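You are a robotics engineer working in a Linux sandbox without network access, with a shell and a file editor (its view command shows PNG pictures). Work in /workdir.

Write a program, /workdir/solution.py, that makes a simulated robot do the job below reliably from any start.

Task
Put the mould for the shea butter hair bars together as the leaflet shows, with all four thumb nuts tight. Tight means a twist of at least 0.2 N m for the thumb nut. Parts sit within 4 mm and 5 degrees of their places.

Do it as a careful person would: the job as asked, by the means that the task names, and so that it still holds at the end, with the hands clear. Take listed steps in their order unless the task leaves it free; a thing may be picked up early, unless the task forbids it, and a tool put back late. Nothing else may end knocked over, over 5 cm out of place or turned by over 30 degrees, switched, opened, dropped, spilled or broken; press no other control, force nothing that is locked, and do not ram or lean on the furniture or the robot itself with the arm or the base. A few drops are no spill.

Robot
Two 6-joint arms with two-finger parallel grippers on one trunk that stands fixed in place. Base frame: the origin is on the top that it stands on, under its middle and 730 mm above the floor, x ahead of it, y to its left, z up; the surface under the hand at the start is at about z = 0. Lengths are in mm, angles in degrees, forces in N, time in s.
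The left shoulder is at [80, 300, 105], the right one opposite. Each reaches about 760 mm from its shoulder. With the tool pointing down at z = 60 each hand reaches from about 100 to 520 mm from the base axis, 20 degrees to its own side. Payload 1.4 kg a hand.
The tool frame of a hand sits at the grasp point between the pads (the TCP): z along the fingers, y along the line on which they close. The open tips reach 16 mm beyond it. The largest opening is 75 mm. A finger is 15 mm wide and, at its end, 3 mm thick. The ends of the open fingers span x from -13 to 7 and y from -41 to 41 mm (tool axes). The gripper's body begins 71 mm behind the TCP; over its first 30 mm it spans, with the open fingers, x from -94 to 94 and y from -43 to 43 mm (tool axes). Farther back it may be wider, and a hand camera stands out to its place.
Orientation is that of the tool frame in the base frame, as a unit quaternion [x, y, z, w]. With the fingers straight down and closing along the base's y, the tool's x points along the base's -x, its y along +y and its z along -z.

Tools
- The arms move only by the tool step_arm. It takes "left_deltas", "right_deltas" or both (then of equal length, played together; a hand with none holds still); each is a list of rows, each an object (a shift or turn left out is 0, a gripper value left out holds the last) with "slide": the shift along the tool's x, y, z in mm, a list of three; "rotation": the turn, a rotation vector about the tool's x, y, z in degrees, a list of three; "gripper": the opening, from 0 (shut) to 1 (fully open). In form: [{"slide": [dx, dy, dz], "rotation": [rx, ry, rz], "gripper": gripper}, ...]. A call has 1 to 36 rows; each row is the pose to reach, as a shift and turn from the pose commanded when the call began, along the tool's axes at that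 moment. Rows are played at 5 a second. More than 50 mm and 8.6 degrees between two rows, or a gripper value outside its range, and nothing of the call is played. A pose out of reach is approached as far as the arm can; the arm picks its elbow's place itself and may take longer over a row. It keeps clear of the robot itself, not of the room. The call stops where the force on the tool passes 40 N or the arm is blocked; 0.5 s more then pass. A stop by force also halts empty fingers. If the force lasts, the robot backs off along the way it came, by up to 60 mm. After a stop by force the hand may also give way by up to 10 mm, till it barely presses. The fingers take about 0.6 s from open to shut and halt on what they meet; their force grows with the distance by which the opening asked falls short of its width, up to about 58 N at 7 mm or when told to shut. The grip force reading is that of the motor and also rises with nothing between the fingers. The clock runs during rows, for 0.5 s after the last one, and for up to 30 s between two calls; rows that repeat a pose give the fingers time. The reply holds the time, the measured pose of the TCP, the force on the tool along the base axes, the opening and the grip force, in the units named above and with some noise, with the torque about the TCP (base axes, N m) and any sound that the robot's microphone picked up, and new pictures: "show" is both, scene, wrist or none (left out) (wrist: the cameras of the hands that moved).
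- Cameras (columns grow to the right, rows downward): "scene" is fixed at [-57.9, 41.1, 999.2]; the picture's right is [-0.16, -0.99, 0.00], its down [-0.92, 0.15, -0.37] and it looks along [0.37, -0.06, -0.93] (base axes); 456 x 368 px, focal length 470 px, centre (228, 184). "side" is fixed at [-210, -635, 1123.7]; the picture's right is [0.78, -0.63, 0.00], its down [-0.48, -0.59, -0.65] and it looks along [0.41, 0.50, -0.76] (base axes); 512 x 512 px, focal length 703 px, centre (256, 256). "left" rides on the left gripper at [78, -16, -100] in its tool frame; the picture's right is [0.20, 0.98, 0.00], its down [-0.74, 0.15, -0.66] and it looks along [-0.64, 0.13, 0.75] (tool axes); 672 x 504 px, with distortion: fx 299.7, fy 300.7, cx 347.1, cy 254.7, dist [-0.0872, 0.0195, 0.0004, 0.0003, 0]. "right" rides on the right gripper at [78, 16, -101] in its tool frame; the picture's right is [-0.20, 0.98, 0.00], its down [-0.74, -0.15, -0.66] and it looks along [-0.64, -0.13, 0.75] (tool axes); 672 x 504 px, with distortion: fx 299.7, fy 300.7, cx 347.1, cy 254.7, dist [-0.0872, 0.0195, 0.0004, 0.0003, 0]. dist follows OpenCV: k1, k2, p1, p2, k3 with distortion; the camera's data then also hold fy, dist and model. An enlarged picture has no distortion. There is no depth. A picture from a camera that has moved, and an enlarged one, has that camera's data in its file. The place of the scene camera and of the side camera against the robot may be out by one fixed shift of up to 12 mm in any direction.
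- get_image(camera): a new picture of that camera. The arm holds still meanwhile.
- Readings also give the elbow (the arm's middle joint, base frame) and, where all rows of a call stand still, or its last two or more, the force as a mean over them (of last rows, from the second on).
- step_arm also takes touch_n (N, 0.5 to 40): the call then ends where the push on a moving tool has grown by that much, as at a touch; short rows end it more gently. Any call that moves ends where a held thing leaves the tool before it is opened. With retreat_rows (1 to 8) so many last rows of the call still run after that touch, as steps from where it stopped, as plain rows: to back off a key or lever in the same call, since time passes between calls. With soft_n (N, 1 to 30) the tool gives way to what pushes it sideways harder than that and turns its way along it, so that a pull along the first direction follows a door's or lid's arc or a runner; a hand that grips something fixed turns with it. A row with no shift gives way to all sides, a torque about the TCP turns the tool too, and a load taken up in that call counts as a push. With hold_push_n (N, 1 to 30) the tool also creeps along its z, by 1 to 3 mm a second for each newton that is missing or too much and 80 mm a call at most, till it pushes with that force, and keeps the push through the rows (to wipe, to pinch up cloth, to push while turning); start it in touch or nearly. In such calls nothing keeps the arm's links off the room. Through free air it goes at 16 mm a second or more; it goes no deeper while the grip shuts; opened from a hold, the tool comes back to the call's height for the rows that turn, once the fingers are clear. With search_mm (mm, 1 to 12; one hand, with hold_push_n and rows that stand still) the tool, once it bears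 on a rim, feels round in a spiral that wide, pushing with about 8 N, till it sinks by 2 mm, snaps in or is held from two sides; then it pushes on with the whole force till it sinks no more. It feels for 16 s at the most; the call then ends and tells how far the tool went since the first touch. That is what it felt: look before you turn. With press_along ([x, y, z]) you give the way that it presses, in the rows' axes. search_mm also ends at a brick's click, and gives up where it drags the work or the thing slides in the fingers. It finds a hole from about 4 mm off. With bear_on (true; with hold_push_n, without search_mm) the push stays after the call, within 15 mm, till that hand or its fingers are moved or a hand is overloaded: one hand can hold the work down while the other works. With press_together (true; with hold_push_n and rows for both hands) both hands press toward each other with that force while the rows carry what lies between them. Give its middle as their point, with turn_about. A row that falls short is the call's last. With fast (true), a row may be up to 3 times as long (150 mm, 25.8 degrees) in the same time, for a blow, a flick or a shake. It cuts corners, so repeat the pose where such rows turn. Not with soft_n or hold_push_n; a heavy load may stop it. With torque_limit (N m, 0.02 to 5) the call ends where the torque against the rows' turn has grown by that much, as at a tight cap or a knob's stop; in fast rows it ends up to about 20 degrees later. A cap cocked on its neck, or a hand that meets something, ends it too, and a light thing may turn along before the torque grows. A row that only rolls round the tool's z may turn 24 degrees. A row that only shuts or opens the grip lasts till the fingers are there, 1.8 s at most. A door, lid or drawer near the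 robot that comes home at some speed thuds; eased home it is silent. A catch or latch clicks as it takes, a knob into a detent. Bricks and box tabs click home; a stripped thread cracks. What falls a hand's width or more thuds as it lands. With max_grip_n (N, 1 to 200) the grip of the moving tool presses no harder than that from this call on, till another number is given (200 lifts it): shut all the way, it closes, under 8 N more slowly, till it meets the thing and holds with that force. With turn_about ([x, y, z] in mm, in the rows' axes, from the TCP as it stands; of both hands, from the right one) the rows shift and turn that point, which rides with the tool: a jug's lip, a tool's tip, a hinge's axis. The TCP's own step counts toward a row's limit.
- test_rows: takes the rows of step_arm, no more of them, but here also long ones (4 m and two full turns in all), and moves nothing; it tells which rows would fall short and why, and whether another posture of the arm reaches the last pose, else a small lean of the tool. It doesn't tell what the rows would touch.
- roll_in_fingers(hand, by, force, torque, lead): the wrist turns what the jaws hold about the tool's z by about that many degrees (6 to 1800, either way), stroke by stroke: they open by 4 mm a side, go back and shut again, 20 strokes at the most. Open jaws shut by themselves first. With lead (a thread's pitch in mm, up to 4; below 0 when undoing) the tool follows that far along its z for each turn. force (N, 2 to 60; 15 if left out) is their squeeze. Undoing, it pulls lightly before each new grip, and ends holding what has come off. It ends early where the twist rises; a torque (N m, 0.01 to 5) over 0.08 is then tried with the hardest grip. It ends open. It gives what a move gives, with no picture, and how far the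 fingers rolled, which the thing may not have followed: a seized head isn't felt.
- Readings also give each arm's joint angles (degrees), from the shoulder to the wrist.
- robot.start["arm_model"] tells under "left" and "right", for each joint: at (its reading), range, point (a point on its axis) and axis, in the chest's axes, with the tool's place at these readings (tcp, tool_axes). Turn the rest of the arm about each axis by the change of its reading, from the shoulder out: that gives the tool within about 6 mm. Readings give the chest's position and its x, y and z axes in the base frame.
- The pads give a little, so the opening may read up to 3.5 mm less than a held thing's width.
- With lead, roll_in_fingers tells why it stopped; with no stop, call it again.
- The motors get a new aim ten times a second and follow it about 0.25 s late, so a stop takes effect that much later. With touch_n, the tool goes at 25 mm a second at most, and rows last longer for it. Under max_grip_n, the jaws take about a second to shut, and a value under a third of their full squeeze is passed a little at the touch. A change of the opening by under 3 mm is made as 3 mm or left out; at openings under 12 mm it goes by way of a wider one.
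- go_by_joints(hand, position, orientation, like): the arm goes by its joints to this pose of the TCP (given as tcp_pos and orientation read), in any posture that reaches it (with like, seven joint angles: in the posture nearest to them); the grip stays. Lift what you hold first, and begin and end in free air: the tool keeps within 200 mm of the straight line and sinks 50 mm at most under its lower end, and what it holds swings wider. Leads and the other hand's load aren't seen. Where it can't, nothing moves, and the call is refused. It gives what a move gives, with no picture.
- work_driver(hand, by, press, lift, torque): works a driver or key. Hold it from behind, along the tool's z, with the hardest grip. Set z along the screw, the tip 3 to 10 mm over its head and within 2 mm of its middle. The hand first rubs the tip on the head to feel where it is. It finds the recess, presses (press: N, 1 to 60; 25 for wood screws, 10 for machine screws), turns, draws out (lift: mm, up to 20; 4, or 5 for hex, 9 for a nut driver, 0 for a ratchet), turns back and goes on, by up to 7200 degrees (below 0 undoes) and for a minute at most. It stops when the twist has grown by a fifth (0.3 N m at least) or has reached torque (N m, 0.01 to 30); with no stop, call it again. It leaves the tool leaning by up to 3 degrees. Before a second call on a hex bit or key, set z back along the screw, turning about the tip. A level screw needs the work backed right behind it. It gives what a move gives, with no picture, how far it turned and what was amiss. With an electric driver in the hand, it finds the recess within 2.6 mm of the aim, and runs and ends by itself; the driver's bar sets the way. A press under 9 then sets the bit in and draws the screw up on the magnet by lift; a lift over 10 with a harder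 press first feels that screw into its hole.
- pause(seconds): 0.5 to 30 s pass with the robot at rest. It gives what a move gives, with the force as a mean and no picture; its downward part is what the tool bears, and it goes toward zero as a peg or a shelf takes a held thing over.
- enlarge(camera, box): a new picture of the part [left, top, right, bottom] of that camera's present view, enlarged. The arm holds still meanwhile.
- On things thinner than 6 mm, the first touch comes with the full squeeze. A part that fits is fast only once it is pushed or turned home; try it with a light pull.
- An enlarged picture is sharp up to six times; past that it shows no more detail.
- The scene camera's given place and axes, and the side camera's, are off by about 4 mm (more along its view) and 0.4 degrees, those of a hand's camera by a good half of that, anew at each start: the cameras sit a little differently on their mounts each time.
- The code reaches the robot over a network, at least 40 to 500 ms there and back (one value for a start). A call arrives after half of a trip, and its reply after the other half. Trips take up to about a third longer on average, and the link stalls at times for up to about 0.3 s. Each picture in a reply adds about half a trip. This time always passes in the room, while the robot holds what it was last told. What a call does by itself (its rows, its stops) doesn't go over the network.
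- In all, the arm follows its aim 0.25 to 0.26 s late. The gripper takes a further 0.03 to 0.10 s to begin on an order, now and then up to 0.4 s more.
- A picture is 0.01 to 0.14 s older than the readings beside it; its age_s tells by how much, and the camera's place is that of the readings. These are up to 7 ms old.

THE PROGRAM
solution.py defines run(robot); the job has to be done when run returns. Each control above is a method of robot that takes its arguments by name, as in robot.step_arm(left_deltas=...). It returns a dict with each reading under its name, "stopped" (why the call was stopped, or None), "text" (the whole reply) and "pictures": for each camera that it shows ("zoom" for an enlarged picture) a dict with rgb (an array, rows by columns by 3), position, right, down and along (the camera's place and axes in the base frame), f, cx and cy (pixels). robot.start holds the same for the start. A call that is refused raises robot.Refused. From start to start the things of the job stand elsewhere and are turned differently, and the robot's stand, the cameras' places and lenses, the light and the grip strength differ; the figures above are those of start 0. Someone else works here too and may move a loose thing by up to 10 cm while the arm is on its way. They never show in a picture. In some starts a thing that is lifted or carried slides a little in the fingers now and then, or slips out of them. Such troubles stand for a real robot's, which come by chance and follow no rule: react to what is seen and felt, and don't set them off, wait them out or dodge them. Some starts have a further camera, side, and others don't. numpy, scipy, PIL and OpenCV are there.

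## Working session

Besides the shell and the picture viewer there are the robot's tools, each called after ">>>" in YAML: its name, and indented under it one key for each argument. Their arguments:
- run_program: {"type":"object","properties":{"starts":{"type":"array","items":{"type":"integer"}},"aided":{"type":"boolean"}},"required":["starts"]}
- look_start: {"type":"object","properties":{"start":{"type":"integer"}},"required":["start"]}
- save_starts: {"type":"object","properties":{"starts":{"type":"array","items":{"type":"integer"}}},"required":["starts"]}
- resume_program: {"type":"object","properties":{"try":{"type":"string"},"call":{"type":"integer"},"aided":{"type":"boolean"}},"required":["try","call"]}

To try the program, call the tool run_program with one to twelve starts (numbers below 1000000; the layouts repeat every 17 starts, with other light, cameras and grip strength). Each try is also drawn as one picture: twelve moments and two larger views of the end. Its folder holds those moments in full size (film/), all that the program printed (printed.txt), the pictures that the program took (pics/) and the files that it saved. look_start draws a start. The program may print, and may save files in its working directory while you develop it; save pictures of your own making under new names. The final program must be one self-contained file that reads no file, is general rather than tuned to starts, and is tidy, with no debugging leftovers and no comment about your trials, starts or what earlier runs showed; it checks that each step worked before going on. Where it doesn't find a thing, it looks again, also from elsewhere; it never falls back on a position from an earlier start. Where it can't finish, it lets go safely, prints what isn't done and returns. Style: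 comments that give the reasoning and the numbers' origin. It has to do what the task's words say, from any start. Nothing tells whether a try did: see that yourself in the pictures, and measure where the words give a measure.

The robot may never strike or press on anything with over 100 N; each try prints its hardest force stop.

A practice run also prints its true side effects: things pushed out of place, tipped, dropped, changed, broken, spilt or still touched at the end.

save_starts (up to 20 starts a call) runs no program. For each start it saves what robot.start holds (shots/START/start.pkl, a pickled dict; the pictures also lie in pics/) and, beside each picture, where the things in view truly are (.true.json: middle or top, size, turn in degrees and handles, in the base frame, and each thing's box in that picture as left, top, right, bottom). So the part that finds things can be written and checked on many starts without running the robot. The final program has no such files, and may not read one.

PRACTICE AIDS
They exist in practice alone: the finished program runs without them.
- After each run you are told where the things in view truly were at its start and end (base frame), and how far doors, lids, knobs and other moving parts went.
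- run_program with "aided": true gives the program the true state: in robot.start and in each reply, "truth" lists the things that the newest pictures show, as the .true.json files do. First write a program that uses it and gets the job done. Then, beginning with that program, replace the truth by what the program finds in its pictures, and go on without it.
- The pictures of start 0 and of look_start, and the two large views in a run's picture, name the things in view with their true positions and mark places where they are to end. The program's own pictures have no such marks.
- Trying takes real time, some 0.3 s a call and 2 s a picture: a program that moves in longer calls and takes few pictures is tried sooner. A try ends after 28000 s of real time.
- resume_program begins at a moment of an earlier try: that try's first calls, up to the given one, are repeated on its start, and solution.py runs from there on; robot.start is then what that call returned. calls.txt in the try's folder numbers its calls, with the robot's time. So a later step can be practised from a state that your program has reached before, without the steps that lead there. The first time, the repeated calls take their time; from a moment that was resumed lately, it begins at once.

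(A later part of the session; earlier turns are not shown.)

View /workdir/runs/002_start0/film.png

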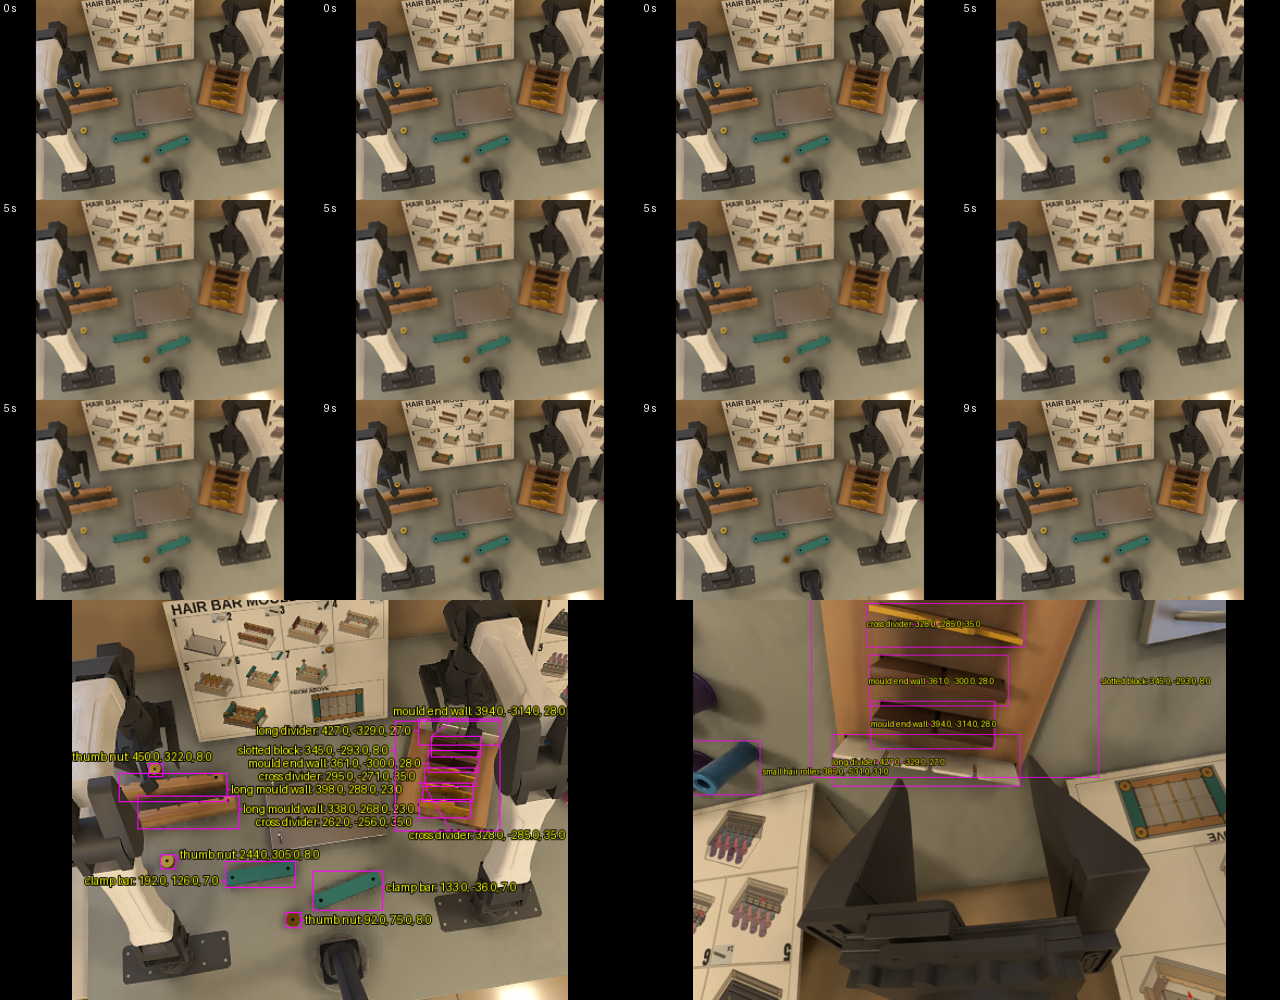

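```bash
cd /workdir; cat > mont.py <<'E'
import sys
from PIL import Image
def mont(files,out,cols=3,scale=1.0):
    ims=[Image.open(f).convert('RGB') if isinstance(f,str) else Image.fromarray(f) for f in files]
    ims=[i.resize((int(i.width*scale),int(i.height*scale)),Image.LANCZOS) for i in ims]
    W=max(i.width for i in ims);H=max(i.height for i in ims)
    rows=(len(ims)+cols-1)//cols
    m=Image.new('RGB',(W*cols,H*rows))
    for j,im in enumerate(ims): m.paste(im,((j%cols)*W,(j//cols)*H))
    m.save(out)
if __name__=='__main__':
    mont(sys.argv[4:],sys.argv[1],int(sys.argv[2]),float(sys.argv[3]))
E
P=runs/002_start0/pics; python3 mont.py v/a.png 3 1.2 $P/00{2,3,4,5,6,7,8}_zoom.png $P/001_zoom.png $P/009_zoom.png;  python3 mont.py v/b.png 3 1 $P/01{0,1,2,4,5,6}_zoom.png; python3 mont.py v/c.png 2 1 $P/01{7,8,9}_zoom.png
```

```text
(no output)
```

View /workdir/v/a.png

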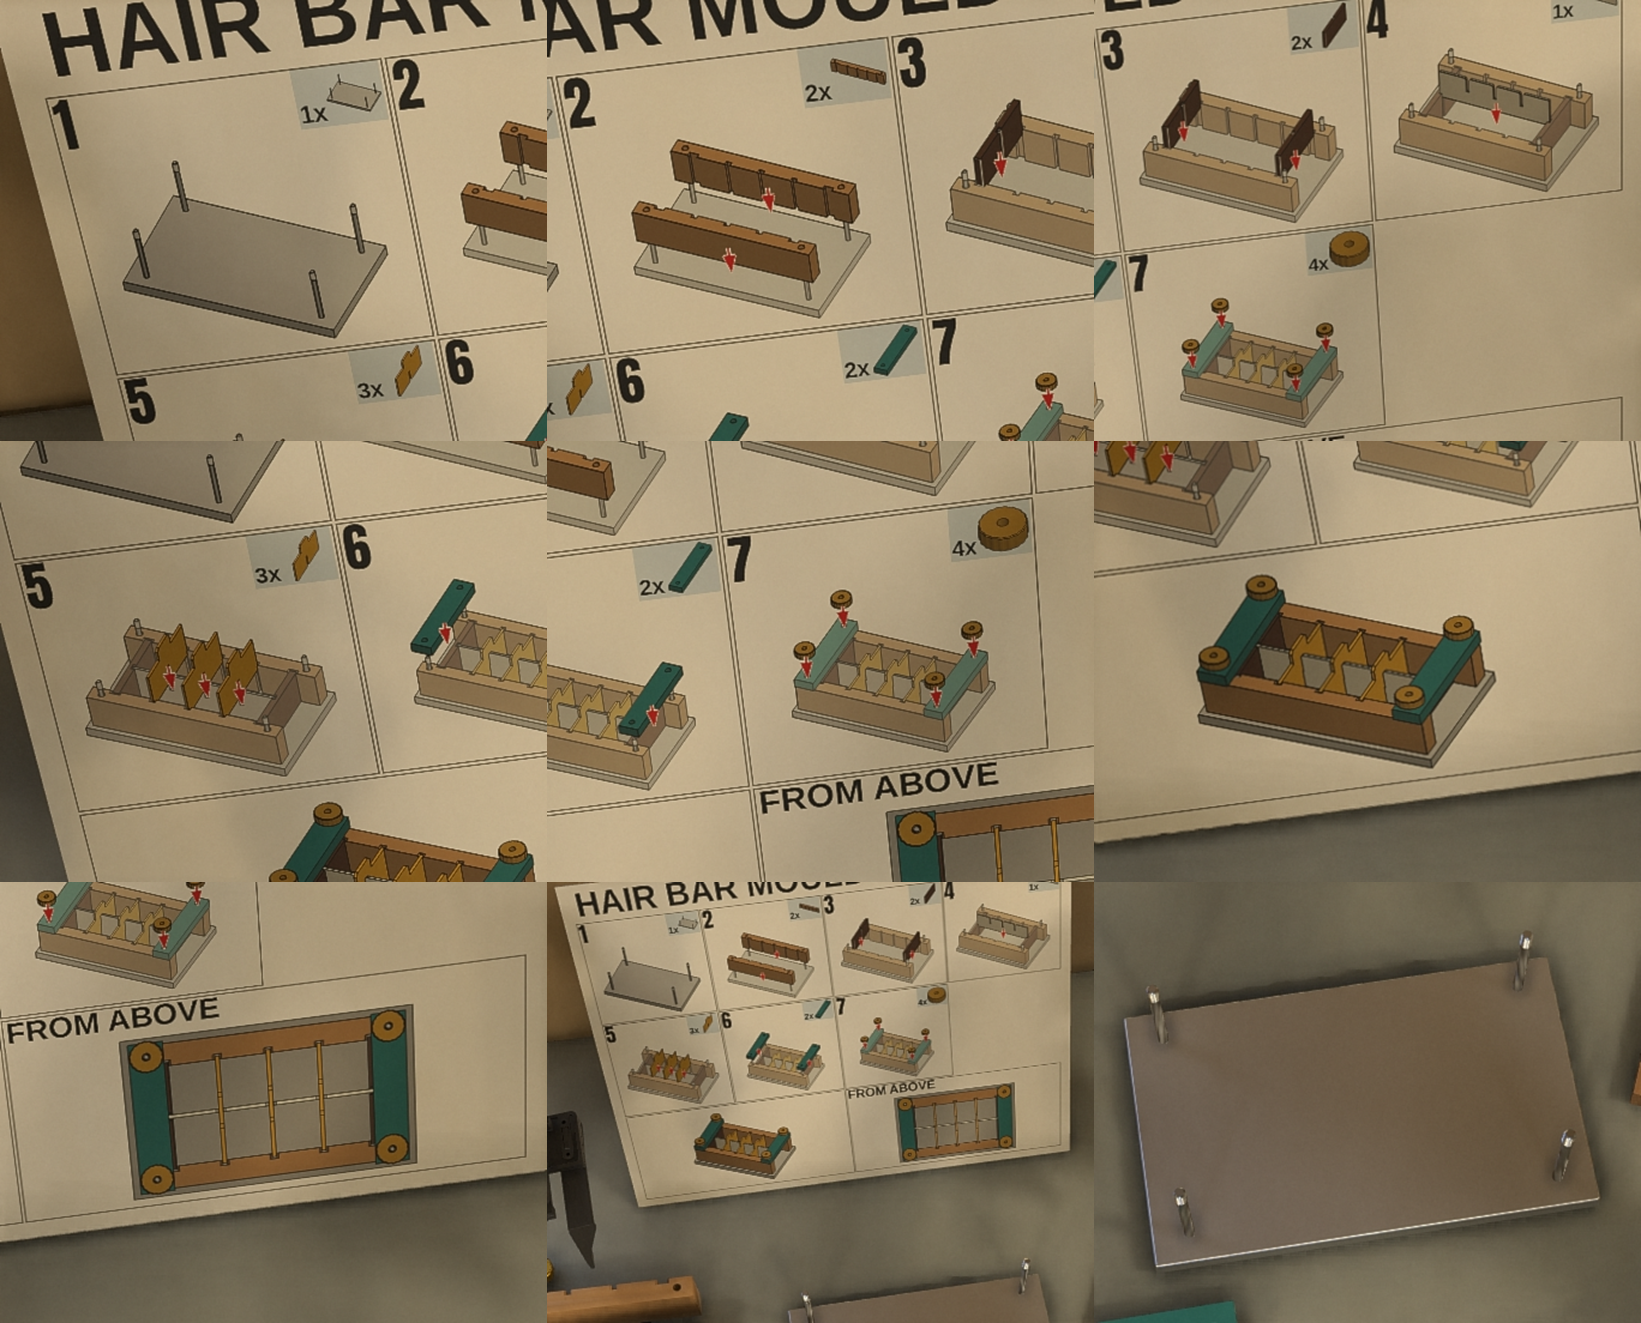

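View /workdir/v/b.png

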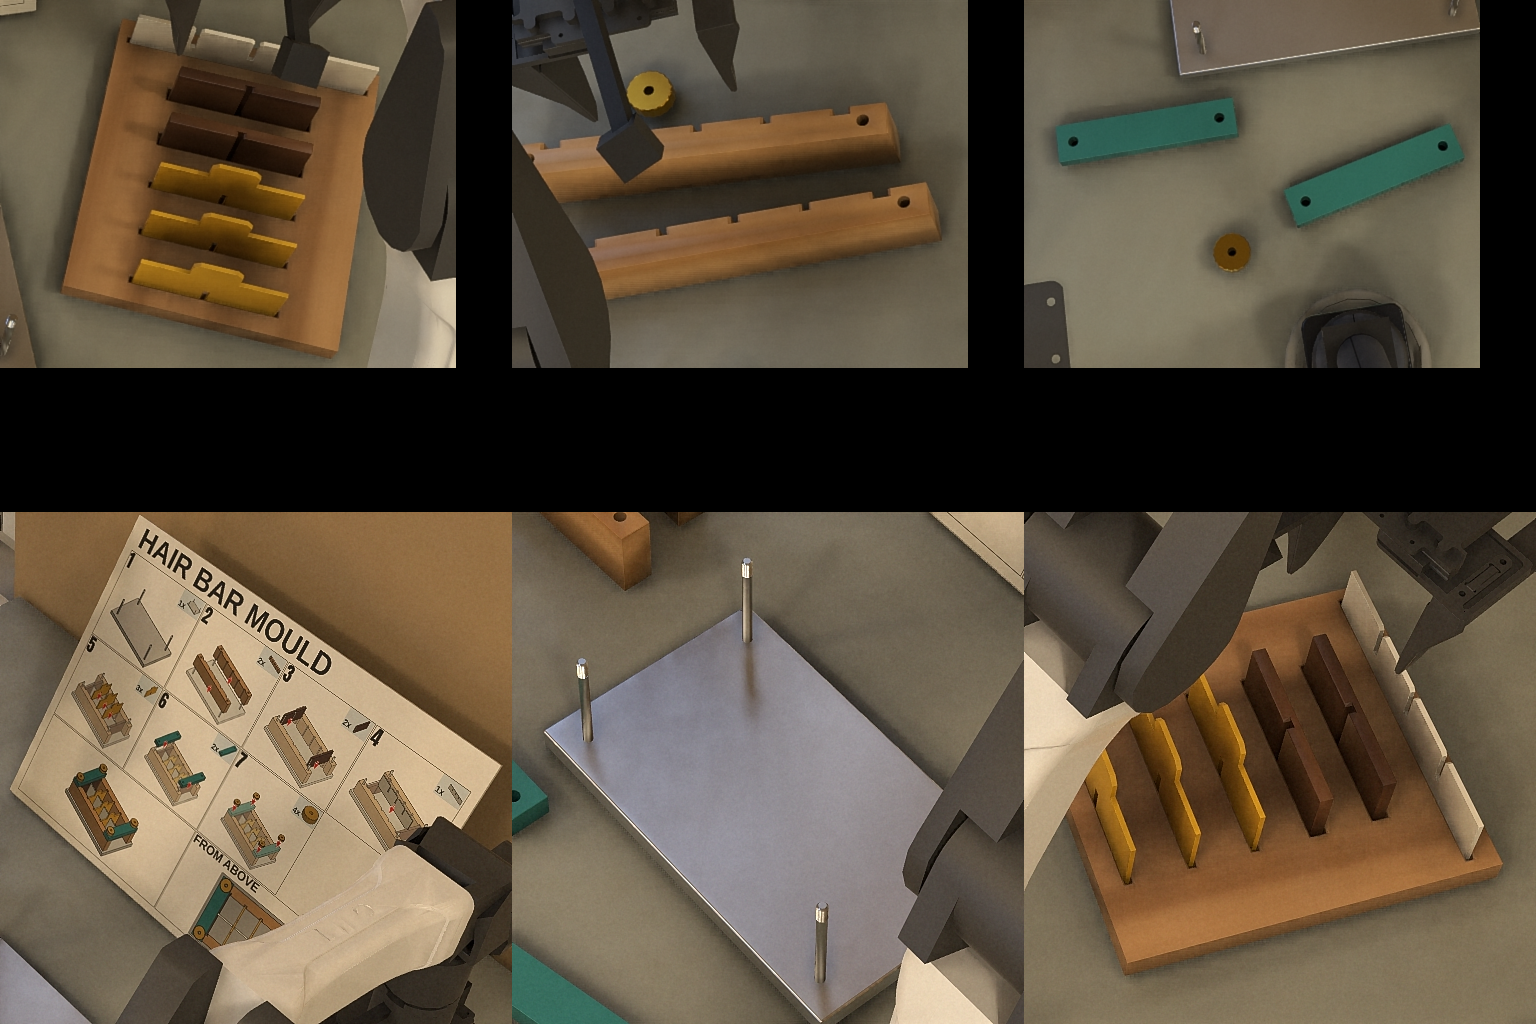

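View /workdir/v/c.png

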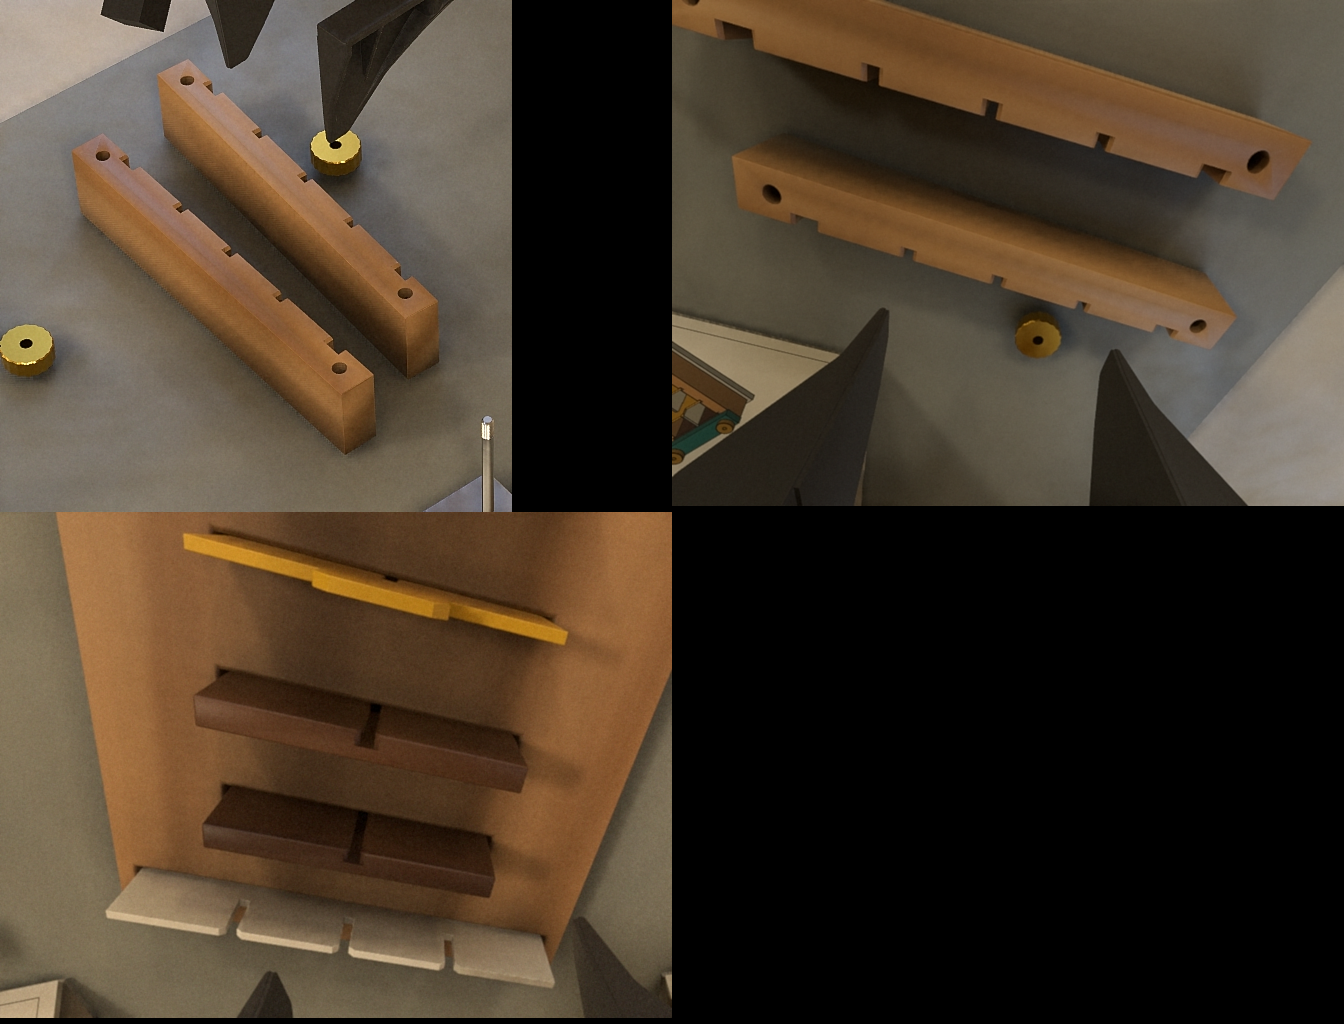

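```bash
cd /workdir; cat > solution.py <<'E'
import numpy as np, pickle, time, os
from scipy.spatial.transform import Rotation as Rot
np.set_printoptions(precision=2,suppress=True,linewidth=200)
LOG=[]
def run(robot):
    print(os.getcwd(), os.listdir('.'), os.cpu_count())
    st={'r':robot.start}
    def call(name,**kw):
        t=time.time()
        r=getattr(robot,name)(**kw)
        LOG.append((name,kw,{k:v for k,v in r.items() if k!='pictures'}))
        if 'left_tcp_pos' in r: st['r']=r
        st['dt']=time.time()-t
        return r
    def show(tag,h='left'):
        r=st['r']
        R=Rot.from_quat(r[h+'_orientation'])*Rot.from_quat([0,1,0,0]).inv()
        print(tag,'t',r['time_s'],np.array(r[h+'_tcp_pos']),R.as_rotvec(degrees=True),'F',r[h+'_contact_force'],'M',r[h+'_moment'],'q',r[h+'_joint angles'],r['stopped'],'%.1f'%st.get('dt',0))
    def mv(d,rot=(0,0,0),n=1,hold=0,h='left',**kw):
        # d in base axes for a tool pointing down
        d=np.array(d,float)*[-1,1,-1]; rot=np.array(rot,float)*[-1,1,-1]
        rows=[{'slide':list(d*(i+1)/n),'rotation':list(rot*(i+1)/n)} for i in range(n)]
        rows+=[rows[-1]]*hold
        r=call('step_arm',**{h+'_deltas':rows},**kw)
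        show(f'mv {d*[-1,1,-1]} {rot*[-1,1,-1]}',h)
        return r
    show('start')
    r=mv([0,0,80],n=4); print(r['text'])
    mv([-100,-230,0],n=8)
    r=call('pause',seconds=1); show('pause'); print(r['text'])
    r=call('test_rows',left_deltas=[{'slide':[0,0,0]},{'slide':[-900,0,0]}]); print(r['text'], r.keys())
    for ax in range(3):
        e=np.eye(3)[ax]
        for s in [1]*10+[-1]*14+[1]*4:
            mv(e*s)
    for s in [1]*4+[-1]*8+[1]*4:
        mv([0,0,0],rot=[0,0,s*0.5])
    for s in [1]*4+[-1]*8+[1]*4:
        mv([0,0,0],rot=[s*0.5,0,0])
    r=mv([0,0,0],show='wrist'); print(r['text'])
    pickle.dump(LOG,open('log.pkl','wb'))
E
```

```text
(no output)
```

>>> run_program:
  starts: [0]

```text
start 0: the program ran to its end; ended at 125 s after 121 calls; force stops 0; side effects: none; picture: runs/003_start0/film.png
truly, at the start (base frame, mm): long mould wall middle [338.0, 268.0, 23.0], turned 92.0 degrees; mould end wall middle [361.0, -300.0, 28.0], turned -114.0 degrees; clamp bar middle [133.0, -36.0, 7.0], turned 103.0 degrees; long mould wall middle [398.0, 288.0, 23.0], turned 88.0 degrees; mould end wall middle [394.0, -314.0, 28.0], turned -114.0 degrees; clamp bar middle [192.0, 126.0, 7.0], turned -89.0 degrees; long divider middle [427.0, -329.0, 27.0], turned -114.0 degrees; cross divider middle [262.0, -256.0, 35.0], turned -114.0 degrees; cross divider middle [295.0, -271.0, 35.0], turned -114.0 degrees; cross divider middle [328.0, -285.0, 35.0], turned -114.0 degrees; thumb nut middle [92.0, 75.0, 8.0], turned -82.0 degrees; thumb nut middle [225.0, 357.0, 8.0], turned 3.0 degrees; thumb nut middle [450.0, 322.0, 8.0], turned -56.0 degrees; thumb nut middle [244.0, 305.0, 8.0], turned 145.0 degrees; slotted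 block middle [345.0, -293.0, 8.0], turned -24.0 degrees; small hair roller middle [385.0, -531.0, 31.0], turned -180.0 degrees
truly, at the end (base frame, mm): long mould wall middle [338.0, 268.0, 23.0], turned 92.0 degrees; mould end wall middle [361.0, -300.0, 28.0], turned -114.0 degrees; clamp bar middle [133.0, -36.0, 7.0], turned 103.0 degrees; long mould wall middle [398.0, 288.0, 23.0], turned 88.0 degrees; mould end wall middle [394.0, -314.0, 28.0], turned -114.0 degrees; clamp bar middle [192.0, 126.0, 7.0], turned -89.0 degrees; long divider middle [427.0, -329.0, 27.0], turned -114.0 degrees; cross divider middle [262.0, -256.0, 35.0], turned -114.0 degrees; cross divider middle [295.0, -271.0, 35.0], turned -114.0 degrees; cross divider middle [328.0, -285.0, 35.0], turned -114.0 degrees; thumb nut middle [92.0, 75.0, 8.0], turned -82.0 degrees; thumb nut middle [225.0, 357.0, 8.0], turned 3.0 degrees; thumb nut middle [450.0, 322.0, 8.0], turned -56.0 degrees; thumb nut middle [244.0, 305.0, 8.0], turned 145.0 degrees; slotted block middle [345.0, -293.0, 8.0], turned -24.0 degrees; mould base middle [301.0, -20.0, 40.0], turned -90.0 degrees
98.9  62.3 154.7] [-0.8   0.11  0.34] F [2.8, -2.2, 2.4] M [0.05, 0.04, 0.01] q [39.7, 22.1, 0.0, 71.4, 86.1, 89.3, 40.0] None 1.2
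mv [0. 0. 0.] [-0.5  0.   0. ] t 116.5 [299.2  62.6 154.7] [-0.8   0.11  0.34] F [3.1, -2.7, 1.7] M [0.1, 0.08, 0.06] q [39.6, 22.0, 0.0, 71.4, 86.1, 89.3, 40.0] None 1.6
mv [0. 0. 0.] [-0.5  0.   0. ] t 117.5 [299.4  62.7 153.9] [-0.92  0.11  0.34] F [4.2, -4.3, 3.5] M [0.11, 0.06, 0.03] q [39.6, 22.0, 0.0, 71.7, 85.8, 89.2, 40.0] None 1.0
mv [0. 0. 0.] [-0.5  0.   0. ] t 118.5 [300.   62.4 152.6] [-1.03  0.    0.46] F [4.7, -6.0, 3.3] M [0.12, 0.05, 0.05] q [39.5, 22.0, 0.0, 72.0, 85.4, 89.2, 39.9] None 1.1
mv [0. 0. 0.] [-0.5  0.   0. ] t 119.5 [299.8  62.8 150.2] [-1.26  0.46  0.57] F [6.1, -5.6, 3.7] M [0.13, -0.03, 0.04] q [39.3, 21.8, 0.0, 72.7, 84.9, 88.8, 39.9] None 1.0
mv [0. 0. 0.] [0.5 0.  0. ] t 120.5 [300.   62.4 149.9] [-1.38  0.34  0.57] F [3.1, -2.6, 1.9] M [0.08, 0.05, 0.06] q [39.3, 21.8, 0.0, 72.8, 84.7, 88.7, 39.9] None 1.1
mv [0. 0. 0.] [0.5 0.  0. ] t 121.5 [299.8  62.3 149.9] [-1.26  0.34  0.46] F [1.3, -0.9, 0.3] M [0.05, 0.0, 0.05] q [39.4, 21.8, 0.0, 72.8, 84.7, 88.8, 39.9] None 0.9
mv [0. 0. 0.] [0.5 0.  0. ] t 122.5 [299.8  62.3 150. ] [-1.26  0.34  0.57] F [-0.6, -0.6, -0.9] M [0.0, -0.02, 0.0] q [39.4, 21.9, 0.0, 72.8, 84.8, 88.8, 40.0] None 1.2
mv [0. 0. 0.] [0.5 0.  0. ] t 123.5 [299.3  61.7 150.2] [-1.15  0.34  0.46] F [-1.8, 0.7, -3.1] M [-0.05, 0.01, -0.01] q [39.5, 21.9, 0.0, 72.7, 84.8, 88.9, 40.0] None 1.4
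mv [0. 0. 0.] [0. 0. 0.] t 124.5 [299.3  61.6 150.3] [-1.15  0.23  0.34] F [-1.0, 1.9, -2.5] M [-0.05, 0.0, 0.01] q [39.5, 21.9, 0.0, 72.7, 84.8, 88.9, 40.0] None 2.3
time_s: 124.5
left_tcp_pos: [299.3, 61.6, 150.3]
left_orientation: [-0.003, 1.0, -0.01, -0.002]
left_contact_force: [-1.0, 1.9, -2.5]
left_mean force: [-1.12, 1.31, -2.1]
left_moment: [-0.05, 0.0, 0.01]
left_width: 75.1
left_finger_force: 0.2
left_joint angles: [39.5, 21.9, 0.0, 72.7, 84.8, 88.9, 40.0]
left_elbow: [151.1, 225.0, 350.1]
right_tcp_pos: [400.7, -292.8, 122.5]
right_orientation: [0.004, 1.0, 0.009, -0.003]
right_contact_force: [0.2, -0.6, -0.7]
right_mean force: [0.29, -0.11, -0.31]
right_moment: [-0.02, 0.03, -0.02]
right_width: 75.1
right_finger_force: 0.0
right_joint angles: [0.6, 25.6, 0.0, 73.7, 80.9, 88.9, 0.9]
right_elbow: [194.0, -299.0, 343.2]
left joints allow a turn about the tool's z of: [160.0, -80.0]
chest position: [0.0, 0.0, 105.0]
chest axes: [[1.0, 0.0, 0.0], [0.0, 1.0, 0.0], [0.0, 0.0, 1.0]]
```

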